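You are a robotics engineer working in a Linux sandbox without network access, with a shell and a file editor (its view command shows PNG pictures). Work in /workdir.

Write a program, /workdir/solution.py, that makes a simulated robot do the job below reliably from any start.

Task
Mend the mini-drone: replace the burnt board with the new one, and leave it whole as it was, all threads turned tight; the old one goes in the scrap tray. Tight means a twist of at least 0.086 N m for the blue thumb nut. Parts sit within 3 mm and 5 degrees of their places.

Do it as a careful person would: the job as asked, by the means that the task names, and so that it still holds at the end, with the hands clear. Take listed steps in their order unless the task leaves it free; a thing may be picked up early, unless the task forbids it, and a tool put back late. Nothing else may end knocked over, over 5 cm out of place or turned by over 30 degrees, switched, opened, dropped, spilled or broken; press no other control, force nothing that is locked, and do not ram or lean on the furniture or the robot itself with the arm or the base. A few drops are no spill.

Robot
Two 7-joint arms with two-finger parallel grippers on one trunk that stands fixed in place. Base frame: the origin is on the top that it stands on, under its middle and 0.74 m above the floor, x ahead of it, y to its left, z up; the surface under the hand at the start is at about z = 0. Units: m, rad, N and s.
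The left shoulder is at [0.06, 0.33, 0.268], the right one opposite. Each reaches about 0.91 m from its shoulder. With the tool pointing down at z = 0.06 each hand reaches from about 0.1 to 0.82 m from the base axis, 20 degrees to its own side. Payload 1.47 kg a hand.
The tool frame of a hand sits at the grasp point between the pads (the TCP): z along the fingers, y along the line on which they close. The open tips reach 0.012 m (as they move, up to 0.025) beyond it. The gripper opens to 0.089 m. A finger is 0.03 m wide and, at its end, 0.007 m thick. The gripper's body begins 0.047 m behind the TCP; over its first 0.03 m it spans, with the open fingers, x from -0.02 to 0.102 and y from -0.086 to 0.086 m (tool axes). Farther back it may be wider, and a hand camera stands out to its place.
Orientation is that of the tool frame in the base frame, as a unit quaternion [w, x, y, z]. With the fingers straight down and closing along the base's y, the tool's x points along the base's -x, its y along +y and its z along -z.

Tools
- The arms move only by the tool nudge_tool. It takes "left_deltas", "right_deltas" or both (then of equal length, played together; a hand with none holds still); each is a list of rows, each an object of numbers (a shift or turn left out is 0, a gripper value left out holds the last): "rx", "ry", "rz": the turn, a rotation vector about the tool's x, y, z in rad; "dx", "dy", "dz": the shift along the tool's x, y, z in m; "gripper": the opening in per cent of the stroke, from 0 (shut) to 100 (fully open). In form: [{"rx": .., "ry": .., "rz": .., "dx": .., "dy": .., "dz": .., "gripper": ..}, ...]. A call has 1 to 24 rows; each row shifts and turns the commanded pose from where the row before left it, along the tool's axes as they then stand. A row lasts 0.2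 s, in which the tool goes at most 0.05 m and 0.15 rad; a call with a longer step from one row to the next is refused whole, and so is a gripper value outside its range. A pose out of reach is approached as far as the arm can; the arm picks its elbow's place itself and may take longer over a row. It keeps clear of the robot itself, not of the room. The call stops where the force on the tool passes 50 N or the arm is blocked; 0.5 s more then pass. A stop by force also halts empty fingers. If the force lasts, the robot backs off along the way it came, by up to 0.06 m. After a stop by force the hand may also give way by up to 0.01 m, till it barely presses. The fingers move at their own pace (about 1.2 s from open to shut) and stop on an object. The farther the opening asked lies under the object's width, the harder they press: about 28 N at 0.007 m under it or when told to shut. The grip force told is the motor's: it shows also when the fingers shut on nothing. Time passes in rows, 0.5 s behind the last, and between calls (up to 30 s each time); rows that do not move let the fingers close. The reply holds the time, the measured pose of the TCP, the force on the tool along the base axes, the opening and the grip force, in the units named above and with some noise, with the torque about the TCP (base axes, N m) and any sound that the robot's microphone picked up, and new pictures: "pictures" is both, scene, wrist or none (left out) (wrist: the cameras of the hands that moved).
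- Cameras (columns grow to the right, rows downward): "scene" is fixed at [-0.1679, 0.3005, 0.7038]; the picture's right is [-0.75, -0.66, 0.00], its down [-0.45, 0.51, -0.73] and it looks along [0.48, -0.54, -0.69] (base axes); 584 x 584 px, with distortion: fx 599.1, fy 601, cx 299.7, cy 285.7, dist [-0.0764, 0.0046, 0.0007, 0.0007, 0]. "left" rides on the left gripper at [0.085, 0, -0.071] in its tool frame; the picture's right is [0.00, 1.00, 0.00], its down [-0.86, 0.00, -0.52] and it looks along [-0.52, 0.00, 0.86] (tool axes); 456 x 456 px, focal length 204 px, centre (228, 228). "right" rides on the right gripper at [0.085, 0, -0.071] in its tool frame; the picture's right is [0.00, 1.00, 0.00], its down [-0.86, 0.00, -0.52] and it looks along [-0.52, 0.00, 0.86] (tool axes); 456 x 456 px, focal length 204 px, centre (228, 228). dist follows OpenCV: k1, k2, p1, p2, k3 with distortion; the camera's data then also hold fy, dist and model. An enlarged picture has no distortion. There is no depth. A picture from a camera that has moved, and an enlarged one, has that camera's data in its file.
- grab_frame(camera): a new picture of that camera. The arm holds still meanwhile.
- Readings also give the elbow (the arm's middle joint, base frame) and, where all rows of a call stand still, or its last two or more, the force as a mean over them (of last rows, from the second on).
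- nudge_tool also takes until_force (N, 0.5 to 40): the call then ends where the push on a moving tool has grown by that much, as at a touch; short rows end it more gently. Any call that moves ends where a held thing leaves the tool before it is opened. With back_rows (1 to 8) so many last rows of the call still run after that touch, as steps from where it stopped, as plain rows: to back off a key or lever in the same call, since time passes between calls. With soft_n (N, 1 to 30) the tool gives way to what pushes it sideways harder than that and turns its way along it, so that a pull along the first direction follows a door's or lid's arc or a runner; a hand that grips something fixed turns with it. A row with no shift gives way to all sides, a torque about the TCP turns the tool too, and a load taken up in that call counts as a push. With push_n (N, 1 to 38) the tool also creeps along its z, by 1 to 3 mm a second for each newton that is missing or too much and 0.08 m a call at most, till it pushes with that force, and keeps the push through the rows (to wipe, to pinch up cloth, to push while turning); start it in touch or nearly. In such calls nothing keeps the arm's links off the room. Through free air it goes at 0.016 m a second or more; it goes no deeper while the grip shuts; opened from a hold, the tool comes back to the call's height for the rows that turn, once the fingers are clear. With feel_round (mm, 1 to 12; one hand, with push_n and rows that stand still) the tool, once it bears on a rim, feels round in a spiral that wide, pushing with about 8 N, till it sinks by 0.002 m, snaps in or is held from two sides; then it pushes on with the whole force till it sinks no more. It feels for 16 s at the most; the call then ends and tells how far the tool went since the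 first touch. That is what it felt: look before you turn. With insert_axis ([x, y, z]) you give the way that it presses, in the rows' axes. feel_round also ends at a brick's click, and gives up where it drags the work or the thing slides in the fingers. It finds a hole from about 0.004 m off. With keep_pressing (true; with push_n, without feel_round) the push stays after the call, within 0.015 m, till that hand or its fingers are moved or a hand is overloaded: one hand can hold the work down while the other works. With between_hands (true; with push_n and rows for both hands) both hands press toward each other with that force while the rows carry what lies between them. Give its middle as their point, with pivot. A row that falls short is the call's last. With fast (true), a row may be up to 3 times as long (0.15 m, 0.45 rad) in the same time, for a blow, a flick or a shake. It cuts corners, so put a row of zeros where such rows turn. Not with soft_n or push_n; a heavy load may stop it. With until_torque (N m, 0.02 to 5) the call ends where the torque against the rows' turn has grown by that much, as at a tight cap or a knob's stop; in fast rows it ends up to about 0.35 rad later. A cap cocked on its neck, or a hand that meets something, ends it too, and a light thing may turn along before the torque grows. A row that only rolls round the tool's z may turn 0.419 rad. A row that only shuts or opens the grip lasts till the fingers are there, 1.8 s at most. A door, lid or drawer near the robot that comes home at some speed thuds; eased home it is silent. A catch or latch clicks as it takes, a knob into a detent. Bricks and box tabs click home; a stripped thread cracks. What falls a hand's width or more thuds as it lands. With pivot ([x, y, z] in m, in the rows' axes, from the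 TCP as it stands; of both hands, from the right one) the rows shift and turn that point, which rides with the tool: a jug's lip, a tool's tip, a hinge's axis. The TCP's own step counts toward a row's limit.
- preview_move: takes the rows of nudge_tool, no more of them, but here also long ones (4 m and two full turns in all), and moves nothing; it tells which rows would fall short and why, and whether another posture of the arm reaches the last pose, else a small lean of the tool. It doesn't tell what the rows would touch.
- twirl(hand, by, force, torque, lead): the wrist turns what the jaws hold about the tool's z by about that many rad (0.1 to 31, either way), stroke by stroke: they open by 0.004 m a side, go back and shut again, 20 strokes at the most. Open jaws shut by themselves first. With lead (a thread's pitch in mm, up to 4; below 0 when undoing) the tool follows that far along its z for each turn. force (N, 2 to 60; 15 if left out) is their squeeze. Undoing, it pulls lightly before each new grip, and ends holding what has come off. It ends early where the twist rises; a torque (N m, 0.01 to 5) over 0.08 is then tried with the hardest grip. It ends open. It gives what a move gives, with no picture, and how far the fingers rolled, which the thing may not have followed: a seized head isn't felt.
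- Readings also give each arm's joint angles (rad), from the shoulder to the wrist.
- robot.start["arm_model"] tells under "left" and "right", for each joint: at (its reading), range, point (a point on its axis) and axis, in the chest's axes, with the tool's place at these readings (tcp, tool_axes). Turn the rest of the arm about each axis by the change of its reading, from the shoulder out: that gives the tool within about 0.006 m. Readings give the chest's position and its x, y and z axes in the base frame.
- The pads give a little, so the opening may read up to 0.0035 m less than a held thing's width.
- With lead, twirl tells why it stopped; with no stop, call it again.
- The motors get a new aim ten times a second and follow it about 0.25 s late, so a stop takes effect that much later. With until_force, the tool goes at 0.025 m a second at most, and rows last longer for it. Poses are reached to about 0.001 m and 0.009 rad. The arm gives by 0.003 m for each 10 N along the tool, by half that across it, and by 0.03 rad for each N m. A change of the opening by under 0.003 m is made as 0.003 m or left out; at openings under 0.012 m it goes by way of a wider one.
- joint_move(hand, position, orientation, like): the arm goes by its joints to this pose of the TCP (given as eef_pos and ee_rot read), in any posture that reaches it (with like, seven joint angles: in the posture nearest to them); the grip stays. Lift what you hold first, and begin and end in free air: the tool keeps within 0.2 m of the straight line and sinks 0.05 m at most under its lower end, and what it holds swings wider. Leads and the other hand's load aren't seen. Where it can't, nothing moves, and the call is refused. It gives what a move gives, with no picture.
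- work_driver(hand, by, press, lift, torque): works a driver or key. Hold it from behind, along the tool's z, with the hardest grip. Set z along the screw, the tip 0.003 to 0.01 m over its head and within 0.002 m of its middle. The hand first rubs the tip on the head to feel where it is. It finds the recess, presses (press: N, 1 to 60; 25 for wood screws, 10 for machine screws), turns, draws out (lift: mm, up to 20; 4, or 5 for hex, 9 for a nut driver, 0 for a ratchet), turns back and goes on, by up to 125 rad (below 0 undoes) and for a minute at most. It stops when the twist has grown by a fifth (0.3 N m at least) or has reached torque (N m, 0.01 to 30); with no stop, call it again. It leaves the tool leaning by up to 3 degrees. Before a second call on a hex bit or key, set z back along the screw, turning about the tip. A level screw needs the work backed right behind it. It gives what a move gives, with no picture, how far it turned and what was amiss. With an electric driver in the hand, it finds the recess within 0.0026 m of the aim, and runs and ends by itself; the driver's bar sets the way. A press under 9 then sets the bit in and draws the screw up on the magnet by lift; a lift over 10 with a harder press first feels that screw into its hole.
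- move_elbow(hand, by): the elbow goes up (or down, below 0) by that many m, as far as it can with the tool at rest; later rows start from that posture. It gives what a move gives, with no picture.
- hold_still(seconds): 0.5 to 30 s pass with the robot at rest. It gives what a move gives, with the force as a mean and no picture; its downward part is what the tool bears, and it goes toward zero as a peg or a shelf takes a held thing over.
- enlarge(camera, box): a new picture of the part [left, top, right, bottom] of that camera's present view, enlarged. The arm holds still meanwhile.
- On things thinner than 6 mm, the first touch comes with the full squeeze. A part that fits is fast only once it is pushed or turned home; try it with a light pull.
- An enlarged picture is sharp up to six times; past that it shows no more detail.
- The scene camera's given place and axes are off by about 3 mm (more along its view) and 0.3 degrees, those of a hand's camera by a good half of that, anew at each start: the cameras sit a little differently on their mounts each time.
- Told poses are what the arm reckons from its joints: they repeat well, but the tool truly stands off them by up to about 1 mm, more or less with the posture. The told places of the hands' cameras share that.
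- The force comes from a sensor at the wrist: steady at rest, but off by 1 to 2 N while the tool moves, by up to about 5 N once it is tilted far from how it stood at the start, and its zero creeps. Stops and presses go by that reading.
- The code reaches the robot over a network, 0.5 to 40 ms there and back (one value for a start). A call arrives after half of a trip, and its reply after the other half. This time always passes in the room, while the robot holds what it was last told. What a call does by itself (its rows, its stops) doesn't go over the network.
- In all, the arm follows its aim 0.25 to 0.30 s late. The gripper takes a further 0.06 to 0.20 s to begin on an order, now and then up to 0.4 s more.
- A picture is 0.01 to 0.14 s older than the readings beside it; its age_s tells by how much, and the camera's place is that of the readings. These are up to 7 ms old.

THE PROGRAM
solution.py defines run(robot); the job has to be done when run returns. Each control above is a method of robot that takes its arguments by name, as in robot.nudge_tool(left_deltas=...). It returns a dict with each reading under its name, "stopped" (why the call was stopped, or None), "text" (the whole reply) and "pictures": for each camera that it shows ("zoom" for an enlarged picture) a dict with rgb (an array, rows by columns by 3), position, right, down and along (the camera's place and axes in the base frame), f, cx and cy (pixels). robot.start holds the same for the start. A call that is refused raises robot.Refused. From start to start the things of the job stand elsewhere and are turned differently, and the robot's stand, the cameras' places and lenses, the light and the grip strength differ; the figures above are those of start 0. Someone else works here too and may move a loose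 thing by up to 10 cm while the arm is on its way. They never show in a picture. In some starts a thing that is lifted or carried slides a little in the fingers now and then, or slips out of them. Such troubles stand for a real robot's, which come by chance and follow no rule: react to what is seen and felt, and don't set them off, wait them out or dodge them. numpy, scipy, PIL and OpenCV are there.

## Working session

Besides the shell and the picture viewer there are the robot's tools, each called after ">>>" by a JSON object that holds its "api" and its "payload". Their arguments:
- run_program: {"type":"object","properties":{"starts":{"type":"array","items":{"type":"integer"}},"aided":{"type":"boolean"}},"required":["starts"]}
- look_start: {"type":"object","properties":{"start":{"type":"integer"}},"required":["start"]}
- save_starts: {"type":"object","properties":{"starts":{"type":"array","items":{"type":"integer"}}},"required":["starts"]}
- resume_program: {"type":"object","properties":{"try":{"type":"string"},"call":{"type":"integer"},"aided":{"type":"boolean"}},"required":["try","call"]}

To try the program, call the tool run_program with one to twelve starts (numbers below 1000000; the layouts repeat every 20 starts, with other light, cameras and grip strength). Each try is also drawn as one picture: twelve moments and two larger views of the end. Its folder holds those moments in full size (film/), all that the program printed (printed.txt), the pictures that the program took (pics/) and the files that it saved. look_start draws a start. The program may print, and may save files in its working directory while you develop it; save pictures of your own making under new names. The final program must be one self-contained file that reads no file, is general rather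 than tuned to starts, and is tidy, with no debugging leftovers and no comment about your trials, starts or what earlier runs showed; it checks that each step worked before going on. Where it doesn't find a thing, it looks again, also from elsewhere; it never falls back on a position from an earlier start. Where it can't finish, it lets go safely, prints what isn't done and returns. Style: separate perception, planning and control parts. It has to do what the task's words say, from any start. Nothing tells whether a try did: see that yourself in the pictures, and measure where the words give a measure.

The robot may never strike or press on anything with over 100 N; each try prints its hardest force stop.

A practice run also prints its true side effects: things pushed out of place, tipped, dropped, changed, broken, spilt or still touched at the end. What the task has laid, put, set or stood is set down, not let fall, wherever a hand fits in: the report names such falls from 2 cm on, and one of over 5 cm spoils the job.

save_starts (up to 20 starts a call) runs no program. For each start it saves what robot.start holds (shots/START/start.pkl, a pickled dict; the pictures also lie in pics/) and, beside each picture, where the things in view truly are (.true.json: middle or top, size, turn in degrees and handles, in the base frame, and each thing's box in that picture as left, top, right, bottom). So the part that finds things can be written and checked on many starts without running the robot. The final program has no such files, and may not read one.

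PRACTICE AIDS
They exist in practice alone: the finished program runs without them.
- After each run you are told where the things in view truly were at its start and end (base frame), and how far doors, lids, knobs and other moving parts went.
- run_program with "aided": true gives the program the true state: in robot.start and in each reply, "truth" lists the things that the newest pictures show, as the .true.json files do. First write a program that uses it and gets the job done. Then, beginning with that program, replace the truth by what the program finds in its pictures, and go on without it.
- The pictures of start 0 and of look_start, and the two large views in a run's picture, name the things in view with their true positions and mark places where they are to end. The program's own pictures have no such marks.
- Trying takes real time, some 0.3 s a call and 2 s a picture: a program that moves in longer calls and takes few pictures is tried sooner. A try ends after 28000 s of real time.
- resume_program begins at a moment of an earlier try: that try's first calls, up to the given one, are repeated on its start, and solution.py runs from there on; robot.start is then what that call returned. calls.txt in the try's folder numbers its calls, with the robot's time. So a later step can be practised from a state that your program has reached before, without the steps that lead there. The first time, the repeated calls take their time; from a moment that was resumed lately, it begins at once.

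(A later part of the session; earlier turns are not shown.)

View /workdir/view/a.png

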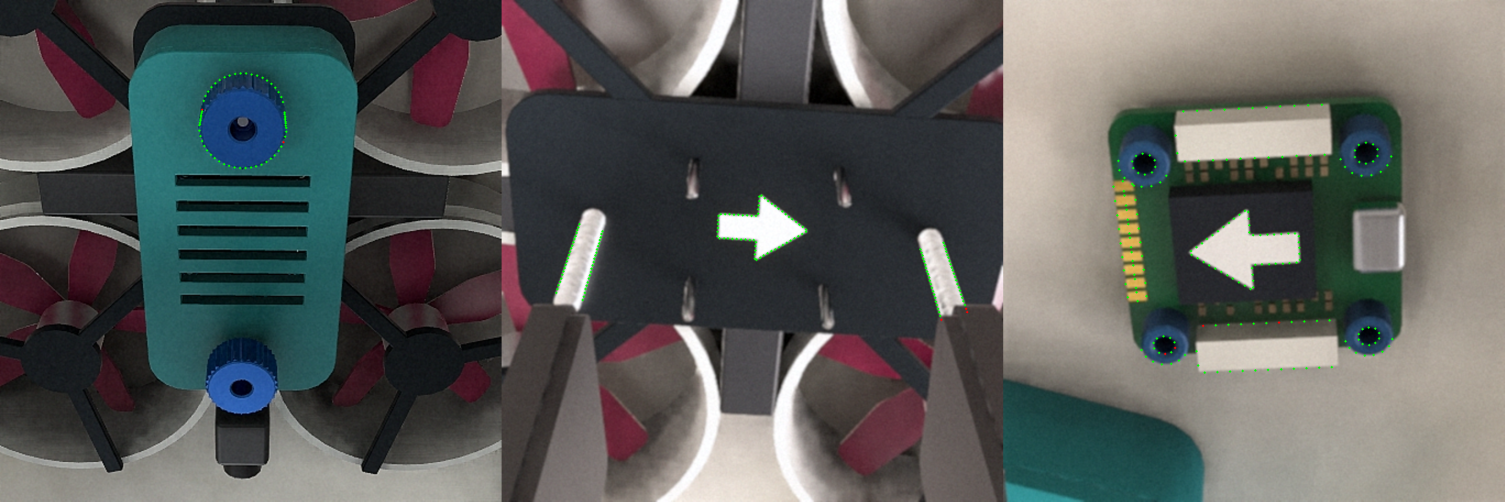

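```bash
cd /workdir; ls; ls src dev runs; wc -l src/*
```

```text
dev
layouts.txt
pics
runs
shots
solution.py
src
start0
view
dev:
base.py
e1.py
e2.py
e3.py
e4.py
e5.py
e6.py
e7.py
sheet.py

runs:
002_start0
003_start0
004_start0
005_start0
006_start0
007_start0
008_start0
009_start1
009_start13
009_start3
009_start4
009_start5
009_start9

src:
00_head.py
10_models.py
20_fit.py
30_table.py
   90 src/00_head.py
  169 src/10_models.py
  129 src/20_fit.py
  157 src/30_table.py
  545 total
```

```bash
cd /workdir; cat src/00_head.py src/10_models.py
```

```text
"""Mend the mini-drone: swap its burnt board for the new one and close it up again.

The left hand does the work; the right arm is only moved out of its way.

Parts of this file:
  geometry    rigid poses as 4 x 4 matrices
  models      shapes and sizes of the parts
  perception  colour maps of the table, and edge fits of the models in close pictures
  planning    arm postures, free places on the table and grasps
  control     guarded moves, grips and screwing strokes
  job         the steps of the repair, each one checked before the next
"""
import re

import cv2
import numpy as np
from scipy.spatial.transform import Rotation

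MM = 1e-3


class Trouble(Exception):
    """A step can't be finished."""


# ======================================================================================
# Geometry
# ======================================================================================

def turn(vector):
    return Rotation.from_rotvec(vector).as_matrix()


def turn_vector(matrix):
    return Rotation.from_matrix(matrix[:3, :3]).as_rotvec()


def pose(place=(0, 0, 0), axes=np.eye(3)):
    out = np.eye(4)
    out[:3, :3], out[:3, 3] = axes, place
    return out


def level(place, yaw):
    return pose(place, turn([0, 0, yaw]))


def inverse(frame):
    return np.linalg.inv(frame)


def carry(frame, points):
    return np.asarray(points, float) @ frame[:3, :3].T + frame[:3, 3]


def shifted(frame, by):
    return pose(frame[:3, 3] + by, frame[:3, :3])


def wrap(angle):
    return (angle + np.pi) % (2 * np.pi) - np.pi


def heading(angle):
    return np.array([np.cos(angle), np.sin(angle), 0.0])


def yaw_of(frame):
    return np.arctan2(frame[1, 0], frame[0, 0])


def tilt_of(frame):
    return np.arccos(np.clip(frame[2, 2], -1, 1))


def flat_gap(a, b):
    return float(np.hypot(a[0] - b[0], a[1] - b[1]))


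FINGERS_DOWN = np.diag([-1.0, 1.0, -1.0])


def tool_pose(place, yaw):
    """Fingers straight down; the hand camera stands behind the TCP and looks toward yaw."""
    return pose(place, turn([0, 0, yaw]) @ FINGERS_DOWN)


def tool_yaw(frame):
    return np.arctan2(-frame[0, 1], frame[1, 1])


# ======================================================================================
# Models (millimetres; origin in the middle of the underside, x toward the drone's nose)
# ======================================================================================

PLATE_Z = 0.033           # the drone's top plate above the table
STUD_X = 0.031            # the two studs, from the drone's middle
STUD_HEIGHT = 0.028
PAD_HEIGHT = 0.008
TRAY_FLOOR = 0.004
THREAD_LEAD = 0.0007 / (2 * np.pi)      # per radian

# Mixes of red, green and blue that are high on one side of an edge and low on the other.
LIGHT, TEAL, BLUE, GOLD = range(4)
MIXES = np.array([[0.33, 0.34, 0.33], [-1.0, 1.4, -0.4], [0.0, -1.0, 1.0], [0.7, 0.3, -0.6]], np.float32)


def rectangle(x0, x1, y0, y1):
    return np.array([[x0, y0], [x1, y0], [x1, y1], [x0, y1]], float)


def disc(x, y, radius, corners=24):
    angle = np.arange(corners) * 2 * np.pi / corners
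    return np.c_[x + radius * np.cos(angle), y + radius * np.sin(angle)]


def rounded(half_x, half_y, radius):
    arcs = []
    for quarter, (sx, sy) in enumerate([(1, 1), (-1, 1), (-1, -1), (1, -1)]):
        angle = (quarter + np.linspace(0, 1, 7)) * np.pi / 2
        arcs.append(np.c_[sx * (half_x - radius) + radius * np.cos(angle),
                          sy * (half_y - radius) + radius * np.sin(angle)])
    return np.vstack(arcs)


def arrow(tail, neck, tip, shaft, head):
    return np.array([[tail, -shaft], [neck, -shaft], [neck, -head], [tip, 0],
                     [neck, head], [neck, shaft], [tail, shaft]], float)


class Model:
    """The edges of a part that a camera can find, and a plain painting of it from above.

    Each edge sample has a place, a tangent with the higher value of its colour mix on the
    left, and may be seen only from eyes that face (+1) or don't face (-1) its wall.
    """

    def __init__(self, name, size):
        self.name, self.size = name, np.array(size) * MM
        self.samples, self.posts, self.paints = [], [], []

    def edge(self, outline, z, mix, step=1.5, hole=False, facing=0):
        for a, b in zip(outline, np.roll(outline, -1, axis=0)):
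            length = np.linalg.norm(b - a)
            count = max(1, int(length / step + 0.01))
            along = (b - a) / length
            for point in a + np.outer((np.arange(count) + 0.5) / count, b - a):
                self.samples.append([*(point * MM), z * MM, *(-along if hole else along), 0, mix, facing])

    def wall(self, outline, bottom, top, mix, step=1.5):
        """The silhouette of an upright prism."""
        self.edge(outline, top, mix, step, facing=-1)
        self.edge(outline, bottom, mix, step, facing=1)

    def post(self, x, y, radius, bottom, top, mix):
        """The two sides of an upright cylinder."""
        self.posts.append((np.array([x, y]) * MM, radius * MM, np.arange(bottom, top, 1.0) * MM, mix))

    def paint(self, outline, colour):
        self.paints.append((outline * MM, colour))

    def edges_from(self, eye):
        """Places, tangents and mixes of the edges that an eye (in the part's frame) sees."""
        rows = np.array(self.samples).reshape(-1, 8)
        sight = eye - rows[:, :3]
        faces = (rows[:, 4] * sight[:, 0] - rows[:, 3] * sight[:, 1]) / np.linalg.norm(sight, axis=1)
        rows = [rows[(rows[:, 7] == 0) | (rows[:, 7] * faces > 0.03)]]
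        for middle, radius, heights, mix in self.posts:
            toward = eye[:2] - middle
            if np.linalg.norm(toward) > 0.25 * eye[2]:
                side = np.array([-toward[1], toward[0]]) / np.linalg.norm(toward)
                rows += [[[*(middle + sign * radius * side), z, 0, 0, sign, mix, 0] for z in heights]
                         for sign in (1, -1)]
        rows = np.vstack(rows)
        return rows[:, :3], rows[:, 3:6], rows[:, 6].astype(int)

    def picture(self, yaw, grain):
        """The painting turned by yaw, at grain metres a pixel, and its mask."""
        fine = 4
        half = int(max(np.linalg.norm(outline, axis=1).max() for outline, _ in self.paints) / grain) + 1
        canvas = np.zeros(((2 * half + 1) * fine,) * 2 + (4,), np.uint8)
        for outline, colour in self.paints:
            points = (outline @ turn([0, 0, yaw])[:2, :2].T / grain + half + 0.5) * fine - 0.5
            cv2.fillPoly(canvas, [np.round(points).astype(np.int32)], (*colour, 255))
        canvas = cv2.resize(canvas, (2 * half + 1,) * 2, interpolation=cv2.INTER_AREA).astype(np.float32)
        return canvas[..., :3], (canvas[..., 3] > 250).astype(np.float32)


def board_model():
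    board = Model("board", (34, 34, 9))
    board.paint(rounded(17, 17, 3.5), (25, 70, 45))
    board.paint(rectangle(-6.5, 10.5, -7.5, 7.5), (30, 30, 36))
    board.paint(rectangle(-17, -11.2, -4.3, 4.3), (130, 130, 130))
    board.paint(rectangle(14.6, 17, -8.5, 8.5), (140, 125, 50))
    mark = arrow(-4.63, 1.2, 8.72, 2.08, 5.77)
    board.paint(mark, (195, 190, 180))
    board.edge(mark, 7.9, LIGHT, step=0.8)
    for side in (1, -1):
        socket = rectangle(-8.82, 8.82, *sorted((side * 12.8, side * 17.28)))
        board.paint(socket, (185, 180, 165))
        board.wall(socket, 4.8, 8.7, LIGHT)
        for end in (1, -1):
            board.paint(disc(end * 12.75, side * 12.75, 3), (25, 55, 95))
            board.edge(disc(end * 12.75, side * 12.75, 3, 16), 8.8, BLUE, facing=-1)
            board.edge(disc(end * 12.75, side * 12.75, 1.42, 10), 8.8, BLUE, hole=True)
    for y in np.arange(-4, 5) * 1.98:
        board.edge(rectangle(14.77, 17.19, y - 0.66, y + 0.66), 4.8, GOLD, step=2)
    return board


def canopy_model():
    canopy = Model("canopy", (84, 45, 20))
    canopy.wall(rounded(42.08, 22.55, 9), 0, 20, TEAL, step=3)
    for x in np.arange(-15, 16, 6):
        canopy.edge(rectangle(x - 1.2, x + 1.2, -14, 14), 20, TEAL, step=3, hole=True)
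    return canopy


def nut_model():
    nut = Model("thumb nut", (16, 16, 12))
    nut.wall(disc(0, 0, 8.06, 48), 3.9, 11.35, BLUE)
    nut.post(0, 0, 8.06, 4.5, 11, BLUE)
    return nut


def plate_model(bare):
    """The drone's top plate with its studs; the arrow on it shows only while it is bare."""
    plate = Model("plate", (91, 48, 28))
    plate.edge(rounded(45.3, 24, 9), 0, LIGHT, step=3, hole=True, facing=-1)
    for end in (1, -1):
        plate.post(end * 31, 0, 2.14, 3, 25, LIGHT)
        plate.wall(disc(end * 31, 0, 2.1, 20), 0, 27, LIGHT)
    if bare:
        mark = arrow(-8.24, -1.02, 8.36, 2.61, 7.2)
        plate.paint(rectangle(-20, 20, -20, 20), (40, 42, 50))
        plate.paint(mark, (220, 220, 220))
        plate.edge(mark, 0.35, LIGHT, step=0.8)
    return plate


def drone_model():
    """The ducted frame as it looks from above, with or without what sits on its plate."""
    drone = Model("drone", (190, 190, 33))
    drone.paint(disc(0, 0, 70), (110, 105, 100))
    for x, y in rectangle(-48, 48, -48, 48):
        drone.paint(disc(x, y, 52), (150, 145, 135))
    drone.paint(rectangle(-8, 8, -55, 55), (55, 55, 58))
    for x, y in rectangle(-48, 48, -48, 48):
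        drone.paint(disc(x, y, 47), (175, 172, 168))
        drone.paint(disc(x, y, 43), (105, 92, 90))
        drone.paint(disc(x, y, 32), (95, 58, 68))
        drone.paint(disc(x, y, 12), (28, 28, 32))
    drone.paint(rounded(45, 24, 9), (32, 48, 52))
    return drone


BOARD, CANOPY, NUT, DRONE = board_model(), canopy_model(), nut_model(), drone_model()
PLATE, BARE_PLATE = plate_model(bare=False), plate_model(bare=True)
```

```bash
cd /workdir; cat src/20_fit.py src/30_table.py; cat /tmp/tt.py
```

```text
# ======================================================================================
# Perception: pictures and edge fits
# ======================================================================================

class View:
    """A picture with its camera.

    mount corrects the told camera in its own axes; in_the_way lists the corners of boxes
    (the gripper and its load) that hide part of the picture.
    """

    def __init__(self, picture, mount=np.zeros(6), in_the_way=()):
        self.rgb = np.asarray(picture["rgb"], np.float32)
        axes = np.array([picture["right"], picture["down"], picture["along"]], float).T
        self.told = pose(picture["position"], Rotation.from_matrix(axes).as_matrix())
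        self.focal = np.array([picture["f"], picture.get("fy", picture["f"])])
        self.centre = np.array([picture["cx"], picture["cy"]]) - 0.5
        self.bend = picture.get("dist", (0, 0))[:2]
        self.mixed = cv2.GaussianBlur(self.rgb @ MIXES.T, (0, 0), 1.0)
        self.correct(mount)
        self.open = np.ones(self.rgb.shape[:2], np.uint8)
        for corners in in_the_way:
            cv2.fillConvexPoly(self.open, cv2.convexHull(self.project(corners).clip(-1e4, 1e4).astype(np.int32)), 0)

    def correct(self, mount):
        self.mount = np.array(mount, float)
        self.camera = self.told @ pose(mount[:3], turn(mount[3:]))
        self.eye = self.camera[:3, 3]

    def project(self, points):
        local = (points - self.eye) @ self.camera[:3, :3]
        flat = local[..., :2] / np.maximum(local[..., 2:], 1e-3)
        spread = np.minimum((flat ** 2).sum(-1, keepdims=True), 1.0)
        return flat * (1 + self.bend[0] * spread + self.bend[1] * spread ** 2) * self.focal + self.centre

    def grain_at(self, point):
        """Metres a pixel at that point."""
        return float((point - self.eye) @ self.camera[:3, 2] / self.focal[0])

    def inside(self, pixels, margin=2):
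        return np.all((pixels > margin) & (pixels < np.array(self.rgb.shape[1::-1]) - 1 - margin), axis=-1)


def find_edges(view, model, frame, reach):
    """Look across each model edge, up to reach metres to either side, for the picture's edge.

    Gives the samples in view, their normals in the picture, where along the normal
    the edge lies, and whether one was found.
    """
    points, tangents, mixes = model.edges_from(carry(inverse(frame), view.eye))
    pixels = view.project(carry(frame, points))
    shown = view.inside(pixels)
    points, tangents, mixes, pixels = points[shown], tangents[shown], mixes[shown], pixels[shown]
    if len(points) == 0:
        return points, pixels, np.zeros(0), np.zeros(0, bool)
    along = view.project(carry(frame, points + 1e-4 * tangents)) - pixels
    along /= np.linalg.norm(along, axis=1, keepdims=True) + 1e-12
    outward = np.c_[-along[:, 1], along[:, 0]]
    span = max(2.0, reach / view.grain_at(frame[:3, 3]))
    offsets = np.arange(-np.ceil(span) - 2, np.ceil(span) + 2.1, 0.5)
    grid = (pixels[:, None] + offsets[None, :, None] * outward[:, None]).astype(np.float32)
    rows = np.arange(len(points))
    profile = cv2.remap(view.mixed, grid[..., 0], grid[..., 1], cv2.INTER_LINEAR,
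                        borderMode=cv2.BORDER_REPLICATE)[rows, :, mixes]
    fall, offsets = profile[:, :-4] - profile[:, 4:], offsets[2:-2]
    peak = (fall[:, 1:-1] >= fall[:, :-2]) & (fall[:, 1:-1] > fall[:, 2:])
    best = 1 + np.argmax(peak * fall[:, 1:-1] * np.exp(-0.5 * (offsets[1:-1] / span) ** 2), axis=1)
    before, top, after = fall[rows, best - 1], fall[rows, best], fall[rows, best + 1]
    found = peak[rows, best - 1] & (top > 4)
    for mix in set(mixes):
        found[mixes == mix] &= top[mixes == mix] > 0.2 * np.percentile(top[mixes == mix], 80)
    offset = offsets[best] + 0.25 * (after - before) / np.maximum(2 * top - before - after, 1e-6) * found
    return points, outward, (pixels * outward).sum(1) + offset, found


def edge_misses(view, frame, edges):
    """How far, in metres, the found edges lie from the model's."""
    points, outward, where, _ = edges
    return (where - (view.project(carry(frame, points)) * outward).sum(1)) * view.grain_at(frame[:3, 3])


def support(views, model, frame):
    """The share of the model's edges that the pictures bear out."""
    hits = []
    for view in views:
        edges = find_edges(view, model, frame, 0.8 * MM)
        near = max(0.25 * MM, 0.7 * view.grain_at(frame[:3, 3]))
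        hits.append(edges[3] & (np.abs(edge_misses(view, frame, edges)) < near))
    hits = np.concatenate(hits)
    return hits.sum() / max(len(hits), 30)


FREE = np.array([0.02, 0.02, 0.01, 0.5, 0.5, 0.5])         # how far a fit may stray from its guess:
LYING = np.array([0.02, 0.02, 0.001, 2e-4, 2e-4, 0.5])     # x, y, z, and turns about them
AT_HEIGHT = np.array([0.02, 0.02, 2e-5, 2e-4, 2e-4, 0.5])
MOUNT_SLACK = np.array([0.002, 0.002, 0.002, 0.003, 0.003, 0.003])


def fit(views, model, guess, slack=FREE, reach=2.5 * MM, with_mount=False):
    """Move the model from its guess till its edges lie on those in the pictures.

    With with_mount the hand camera's mount is corrected too. Gives the pose and its support.
    """
    def apply(values):
        if with_mount:
            for view in views:
                view.correct(values[6:])
        return pose(guess[:3, 3] + values[:3], turn(values[3:6]) @ guess[:3, :3])

    def misses(values):
        frame = apply(values)
        return np.concatenate([edge_misses(view, frame, found)[found[3]] for view, found in zip(views, edges)])

    values = np.r_[np.zeros(6), views[0].mount] if with_mount else np.zeros(6)
    slack = np.r_[slack, MOUNT_SLACK] if with_mount else slack
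    for span in np.geomspace(reach, 0.5 * MM, 7):
        edges = [find_edges(view, model, apply(values), span) for view in views]
        if sum(found[3].sum() for found in edges) < 12:
            return apply(values), 0.0
        for _ in range(3):
            miss = misses(values)
            slope = np.array([misses(values + step) - miss for step in 1e-6 * np.eye(len(values))]).T / 1e-6
            weight = 1 / (1 + (miss / (0.3 * span)) ** 2) ** 2 / (0.6 * span) ** 2
            values = values - np.linalg.solve(slope.T @ (weight[:, None] * slope) + np.diag(slack ** -2.0),
                                              slope.T @ (weight * miss) + values / slack ** 2)
    frame = apply(values)
    return frame, support(views, model, frame)


# ======================================================================================
# Perception: the table from above
# ======================================================================================

class Grid:
    """Square cells on a level plane; columns run along the base's x and rows along its y."""

    def __init__(self, x0, x1, y0, y1, grain):
        self.corner, self.grain = np.array([x0, y0]), grain
        self.x, self.y = np.meshgrid(np.arange(x0, x1, grain), np.arange(y0, y1, grain))

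    def place(self, cell):
        return self.corner + np.asarray(cell) * self.grain

    def read(self, layer, points):
        cells = np.round((np.asarray(points)[..., :2] - self.corner) / self.grain).astype(int)
        return layer[cells[..., 1].clip(0, layer.shape[0] - 1), cells[..., 0].clip(0, layer.shape[1] - 1)]

    def near(self, point, radius):
        return np.hypot(self.x - point[0], self.y - point[1]) < radius

    def under(self, frame, half_x, half_y):
        along, dx, dy = heading(yaw_of(frame)), self.x - frame[0, 3], self.y - frame[1, 3]
        return (np.abs(dx * along[0] + dy * along[1]) < half_x) & (np.abs(dy * along[0] - dx * along[1]) < half_y)

    def brush(self, width):
        return cv2.getStructuringElement(cv2.MORPH_ELLIPSE, (2 * round(width / self.grain / 2) + 1,) * 2)

    def depth_in(self, mask):
        return cv2.distanceTransform(mask.astype(np.uint8), cv2.DIST_L2, 5) * self.grain

    def flatten(self, view, z):
        """The picture laid onto the plane at height z, and the cells that it shows."""
        pixels = view.project(np.stack([self.x, self.y, np.full_like(self.x, z)], -1)).astype(np.float32)
        shrink = self.grain / view.grain_at(np.array([self.x.mean(), self.y.mean(), z]))
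        rgb = cv2.GaussianBlur(view.rgb, (0, 0), 0.4 * shrink) if shrink > 1.5 else view.rgb
        rgb = cv2.remap(rgb, pixels[..., 0], pixels[..., 1], cv2.INTER_LINEAR, borderMode=cv2.BORDER_REPLICATE)
        shown = cv2.remap(view.open, pixels[..., 0], pixels[..., 1], cv2.INTER_NEAREST)
        return rgb, (shown > 0) & view.inside(pixels, 0)


TABLE = Grid(0.0, 0.58, -0.50, 0.28, 1.5 * MM)


def patch(point, half, grain=0.6 * MM):
    return Grid(point[0] - half, point[0] + half, point[1] - half, point[1] + half, grain)


def coloured(rgb, name):
    red, green, blue = np.moveaxis(rgb + 3, -1, 0)
    if name == "teal":
        return (green > 1.7 * red) & (blue > 0.75 * green) & (blue < 1.3 * green) & (green > 30)
    if name == "blue":
        return (blue > 1.45 * green) & (blue > 2 * red) & (blue > 45)
    if name == "red":
        return (red > 1.9 * green) & (blue < 1.25 * green) & (red > 40)
    if name == "pink":
        return (red > 1.25 * green) & (red < 2.1 * green) & (blue > 1.03 * green) & (green > 45)
    return (red > 1.5 * green) & (green > 1.25 * blue) & (red > 28)         # scorched brown


def blobs(grid, view, z, colour, least, most, gaps=0.005):
    """Patches of that colour and area on the plane z, as level poses with x along their length."""
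    rgb, shown = grid.flatten(view, z)
    mask = (coloured(cv2.GaussianBlur(rgb, (0, 0), 0.7), colour) & shown).astype(np.uint8)
    mask = cv2.morphologyEx(mask, cv2.MORPH_CLOSE, grid.brush(gaps))
    found = []
    for outline in cv2.findContours(mask, cv2.RETR_EXTERNAL, cv2.CHAIN_APPROX_NONE)[0]:
        area = (cv2.contourArea(cv2.convexHull(outline)) + len(outline) / 2) * grid.grain ** 2
        if least < area < most:
            middle, (wide, high), angle = cv2.minAreaRect(outline)
            score = 1 - abs(np.log(area / np.sqrt(least * most))) / np.log(most / least)
            found.append((score, level([*grid.place(middle), z], np.radians(angle + 90 * (high > wide)))))
    return sorted(found, key=lambda item: -item[0])


def likenesses(grid, view, z, model, step, count, full_turn=2 * np.pi):
    """The places on the plane z that look most like the model's painting, with their scores."""
    rgb, shown = grid.flatten(view, z)
    best, best_yaw = np.full(shown.shape, -1.0), np.zeros(shown.shape)
    for yaw in np.arange(0, full_turn - 1e-6, step):
        painting, mask = model.picture(yaw, grid.grain)
        mean = (painting * mask[..., None]).sum((0, 1)) / mask.sum()
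        pattern = (painting - mean) * mask[..., None]
        agree = sum(cv2.filter2D(rgb[..., c], -1, pattern[..., c]) for c in range(3))
        spread = cv2.filter2D((rgb ** 2).sum(-1), -1, mask) - (cv2.filter2D(rgb, -1, mask) ** 2).sum(-1) / mask.sum()
        score = agree / np.sqrt((pattern ** 2).sum() * (np.maximum(spread, 0) + 150 * mask.sum()))
        best_yaw[score > best] = yaw
        best = np.maximum(best, score)
    best[~shown] = -1
    found = []
    for _ in range(count):
        row, column = np.unravel_index(np.argmax(best), best.shape)
        place = grid.place((column, row))
        found.append((best[row, column], level([*place, z], best_yaw[row, column])))
        best[grid.near(place, 0.6 * model.size[0])] = -1
    return found


def sightings(grid, view, model, z):
    """Where a part that stands at height z may be, best first, as (score, pose)."""
    coarse = grid.grain > 1 * MM
    if model is CANOPY:
        found = blobs(grid, view, z + 0.01, "teal", 0.0022, 0.0075)
    elif model is NUT:
        found = blobs(grid, view, z + 0.007, "blue", 0.00009, 0.0006, gaps=0.003)
    elif model is DRONE:
        found = likenesses(grid, view, z + 0.028, model, np.radians(7.5), 2, np.pi)
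    elif model is BOARD:
        found = likenesses(grid, view, z + 0.007, model, np.radians(15 if coarse else 10), 4 if coarse else 2)
    else:
        found = likenesses(grid, view, z, model, np.radians(6), 1)
    return [(score, level([*frame[:2, 3], z], yaw_of(frame))) for score, frame in found if score > 0.3]


def agreed(per_view, gap=0.02):
    """Sightings of several views merged; those that several views share come first."""
    merged = []
    for score, frame in sorted(sum(per_view, []), key=lambda item: -item[0]):
        same = [item for item in merged if flat_gap(item[1][:2, 3], frame[:2, 3]) < gap]
        if same:
            same[0][0] += score
        else:
            merged.append([score, frame])
    return sorted(merged, key=lambda item: -item[0])


def bare_table(views):
    """The cells that show plain table in every view that has them."""
    seen, taken = np.zeros((2,) + TABLE.x.shape, bool)
    for view in views:
        rgb, shown = TABLE.flatten(view, 0.0)
        rgb = cv2.GaussianBlur(rgb, (0, 0), 0.8) + 5
        light = rgb.mean(-1)
        tint = rgb / light[..., None]
        middle = shown & (TABLE.x < 0.4)
        if middle.sum() < 1000:
            continue
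        stained = np.abs(tint - np.median(tint[middle], axis=0)).max(-1) > 0.11
        dark = light < 0.45 * np.median(light[middle])
        marked = np.abs(light / cv2.GaussianBlur(light, (0, 0), 2.5) - 1) > 0.055
        seen |= shown
        taken |= shown & (stained | dark | marked)
    taken = cv2.morphologyEx(taken.astype(np.uint8), cv2.MORPH_CLOSE, TABLE.brush(0.02))
    count, labels, stats, _ = cv2.connectedComponentsWithStats(taken)
    specks = stats[:, cv2.CC_STAT_AREA] * TABLE.grain ** 2 < 3e-5
    return seen & ((taken == 0) | specks[labels])


def scorched_area(view, board):
    """Square metres of brown burn marks on a board."""
    grid = patch(board[:2, 3], 0.02, 0.3 * MM)
    rgb, shown = grid.flatten(view, board[2, 3] + 0.007)
    brown = coloured(cv2.GaussianBlur(rgb, (0, 0), 1.0), "brown") & shown & grid.under(board, 0.013, 0.015)
    return cv2.morphologyEx(brown.astype(np.uint8), cv2.MORPH_OPEN, grid.brush(1.2 * MM)).sum() * grid.grain ** 2

import pickle,sys,time,itertools
for f in ('00_head','10_models','20_fit','30_table'): exec(open(f'src/{f}.py').read())
np.set_printoptions(precision=1,suppress=True,linewidth=170)
L=lambda f:pickle.load(open(f,'rb'))
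def box(x,y,z): return np.array(list(itertools.product(x,y,z)))
def way(p,w=0.089):
    T=pose(*p['tool']); return [carry(T,b) for b in (box((-.017,.017),(w/2-.002,w/2+.045),(-.05,.014)),box((-.017,.017),(-w/2+.002,-w/2-.045),(-.05,.014)),box((-.02,.035),(-.09,.09),(-.07,-.045)))]
ims=[]
for s in (1,3,4,5,9,13):
    ps=[L(f'runs/009_start{s}/wide{i}.pkl') for i in range(2)]; vs=[View(p,in_the_way=way(p)) for p in ps]
    T={t['name']:t for t in ps[1]['truth']+ps[0]['truth'] if 'centre' in t}
    t0=time.time()
    for m,z,n in ((DRONE,0,'drone canopy'),(CANOPY,.033,'drone canopy'),(BOARD,0.003,'new board'),(NUT,.053,'drone canopy')):
        c=agreed([sightings(TABLE,v,m,z) for v in vs])
        print(s,m.name,[(round(float(sc),2),((F[:2,3]-T[n]['centre'][:2])*1000).round().tolist(),int(np.degrees(wrap(yaw_of(F)-np.radians(T[n]['yaw']-90))))) for sc,F in c[:3]])
    for col,z,n,a,b in (('red',.012,'scrap tray',.006,.02),('pink',.008,'spares pad',.004,.011)):
        c=agreed([blobs(TABLE,v,z,col,a,b) for v in vs]); print(s,n,[(round(float(sc),2),((F[:2,3]-T[n]['centre'][:2])*1000).round().tolist(),int(np.degrees(yaw_of(F))-T[n]['yaw'])%90) for sc,F in c[:3]],round(time.time()-t0,1))
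    free=bare_table(vs); rgb,sh=TABLE.flatten(vs[1],0); rgb[~sh]*=0.5; rgb[~free]=rgb[~free]*0.6+[100,0,0]; ims.append(cv2.resize(rgb.clip(0,255).astype('u1'),None,fx=.62,fy=.62,interpolation=cv2.INTER_AREA))
    v=View(L(f'runs/009_start{s}/new0.pkl')); c=sightings(patch(T['new board']['centre'],.05),v,BOARD,0.003); print('   close',[(round(float(sc),2),((F[:2,3]-T['new board']['centre'][:2])*1000).round().tolist(),int(np.degrees(wrap(yaw_of(F)-np.radians(T['new board']['yaw']-90))))) for sc,F in c],scorched_area(v,c[0][1])*1e6)
cv2.imwrite('view/a.png',np.hstack(ims)[::-1,:,::-1])
v=View(L('runs/007_start0/burnt2.pkl')); c=sightings(patch([.204,-.108],.05),v,BOARD,0.033); print(c[0][0],np.degrees(yaw_of(c[0][1])),scorched_area(v,c[0][1])*1e6)
for i in range(4):
    v=View(L(f'runs/008_start0/bare{i}.pkl'),np.array([-0.65,1.12,0.51,-0.39,-0.82,1.46])/1000); c=sightings(patch([.204,-.108],.05),v,BARE_PLATE,0.033); F,q=fit([v],BARE_PLATE,c[0][1],AT_HEIGHT); F2,q2=fit([v],PLATE,c[0][1],AT_HEIGHT); print(c[0][0],F[:3,3]*1000,np.degrees(yaw_of(F)),q,F2[:3,3]*1000,np.degrees(yaw_of(F2)),q2)
```

```bash
cd /workdir; cat dev/base.py
```

```text
import numpy as np, cv2, pickle
from scipy.spatial.transform import Rotation as Rot, Slerp

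def q2R(q): return Rot.from_quat([q[1],q[2],q[3],q[0]]).as_matrix()
def R2q(R):
    x,y,z,w=Rot.from_matrix(R).as_quat(); return [float(w),float(x),float(y),float(z)]
def Rz(a): return Rot.from_rotvec([0,0,a]).as_matrix()
def Ry(a): return Rot.from_rotvec([0,a,0]).as_matrix()
def Rx(a): return Rot.from_rotvec([a,0,0]).as_matrix()
DOWN=np.diag([-1.,1,-1])
def down(yaw): return Rz(yaw)@DOWN
N=[0]
def keep(pic,name):
    pickle.dump(pic,open(name+'.pkl','wb'))
class Arm:
    def __init__(s,robot,side):
        s.r=robot; s.side=side; s.take(robot.start)
    def take(s,rep):
        s.rep=rep
        s.p=np.array(rep[s.side+'_eef_pos']); s.R=q2R(rep[s.side+'_ee_rot'])
        s.w=rep[s.side+'_grip_width']; s.f=np.array(rep[s.side+'_ft_force'])
        return rep
    def rows(s,p,R,step=0.03,turn=0.14,grip=None,p0=None,R0=None):
        p0=s.p if p0 is None else p0; R0=s.R if R0 is None else R0
        p=np.array(p,float)
        rv=Rot.from_matrix(R0.T@R).as_rotvec()
        n=max(1,int(np.ceil(max(np.linalg.norm(p-p0)/step,np.linalg.norm(rv)/turn))))
        out=[];Rc=R0
        for i in range(n):
            d=Rc.T@((p-p0)/n); r=rv/n
            row=dict(dx=d[0],dy=d[1],dz=d[2],rx=r[0],ry=r[1],rz=r[2])
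            row={k:float(v) for k,v in row.items()}
            if grip is not None: row['gripper']=float(grip)
            out.append(row); Rc=Rc@Rot.from_rotvec(r).as_matrix()
        return out
    def play(s,rows,**kw):
        for i in range(0,len(rows),24):
            rep=s.take(s.r.nudge_tool(**{s.side+'_deltas':rows[i:i+24]},**kw))
            if rep['stopped']: print('stopped',rep['stopped']); break
        return rep
    def go(s,p,R,step=0.03,grip=None,**kw):
        return s.play(s.rows(p,R,step=step,grip=grip),**kw)
    def grip(s,w):
        return s.play([{'gripper':float(np.clip(w/0.089*100,0,100))}])
    def jm(s,p,R,like=None):
        kw={} if like is None else {'like':like}
        return s.take(s.r.joint_move(hand=s.side,position=[float(v) for v in p],orientation=R2q(R),**kw))
    def zoom(s,box):
        return s.r.enlarge(camera=s.side,box=[int(v) for v in box])['pictures']['zoom']
    def frame(s):
        return s.r.grab_frame(camera=s.side)['pictures'][s.side]
def truth(rep,name):
    return [t for t in rep['truth'] if t['name']==name and 'centre' in t]
def lookpose(target,dist,yaw,tilt=0.0):
    """tool pose whose camera looks at target from dist; tilt=0: straight down"""
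    a=np.arctan2(0.52,0.856)
    R=Rz(yaw)@Ry(a-tilt)@DOWN
    along=R@np.array([-np.sin(a),0,np.cos(a)])
    c=np.array(target)-along*dist
    return c-R@np.array([0.085,0,-0.071]),R
class Kin:
    def __init__(s,start,side):
        m=start['arm_model'][side]; s.side=side
        s.at=np.array(m['at']); s.pt=np.array(m['point']); s.ax=np.array(m['axis']); s.ax/=np.linalg.norm(s.ax,axis=1)[:,None]
        s.tcp=np.array(m['tcp']); s.R0=np.array(m['tool_axes']).T; s.rng=np.array(m['range']); s.chest=np.array(start['chest position'])
    def fk(s,q):
        R=np.eye(3); t=np.zeros(3); pts=[]; axs=[]
        for i in range(7):
            pts.append(R@s.pt[i]+t+s.chest); axs.append(R@s.ax[i])
            Ri=Rot.from_rotvec(s.ax[i]*(q[i]-s.at[i])).as_matrix()
            t=R@(s.pt[i]-Ri@s.pt[i])+t; R=R@Ri
        return R@s.tcp+t+s.chest,R@s.R0,np.array(pts),np.array(axs)
    def ik(s,p,R):
        sg=-1 if s.side=='left' else 1
        d=np.array(p)-s.pt[0]; az=np.arctan2(d[1],d[0]); yaw=np.arctan2(-R[0,1],R[1,1])
        q=np.array([sg*az,0.2,0,1.9,0,1.2,(-sg*(yaw-az))%(2*np.pi)-np.pi])
        free=[0,1,3,4,5,6]
        for it in range(60):
            pp,RR,pts,axs=s.fk(q)
            e=np.r_[p-pp,0.3*Rot.from_matrix(R@RR.T).as_rotvec()]
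            if np.linalg.norm(e)<1e-5: break
            J=np.r_[np.cross(axs,pp-pts).T,0.3*axs.T][:,free]
            dq=J.T@np.linalg.solve(J@J.T+1e-4*np.eye(6),e)
            q[free]+=dq*min(1,0.4/np.abs(dq).max())
        q[6]=(q[6]+np.pi)%(2*np.pi)-np.pi
        return q,np.linalg.norm(e)
def brief(r,side):
    return ' '.join(f'{k[len(side)+1:]}={r[k]}' for k in r if k.startswith(side+'_') and 'elbow' not in k)+f" t={r['t']} stop={r['stopped']}"
def extra(r):
    return ' | '.join(l for l in r['text'].split('\n') if not (l.startswith(('left_','right_','chest','t:'))))
import time
def tr(A,*names):
    r=A.r.grab_frame(camera='scene'); 
    return [(t['name'][:8],t['centre'],t['yaw'],t['tilt']) for n in names for t in truth(r,n)]
CT=np.array([0.085,0,-0.071]); CA=np.arctan2(0.517,0.856)
CR=np.array([[0,1,0],[-np.cos(CA),0,-np.sin(CA)],[-np.sin(CA),0,np.cos(CA)]])
def shot(A,P,field,name):
    c=CR@(A.R.T@(np.array(P)-A.p)-CT); u=228+203.5*c[:2]/c[2]; h=max(38,203.5*field/2/c[2])
    u=np.clip(u,h,456-h)
    r=A.r.enlarge(camera=A.side,box=[int(u[0]-h),int(u[1]-h),int(u[0]-h)+int(2*h),int(u[1]-h)+int(2*h)])
    z=r['pictures']['zoom']; z['tool']=(A.p,A.R); z['truth']=r.get('truth'); z['w']=A.w; keep(z,name); return z
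def fine(A,p,R,step=0.03):
    A.play(A.rows(p,R,step=step)+[{}]); 
    if np.linalg.norm(A.p-p)>0.0003: A.play(A.rows(p,R)+[{}])
def force(A):
    r=A.take(A.r.hold_still(seconds=0.5)); return r.get(A.side+'_mean force',A.f)
```

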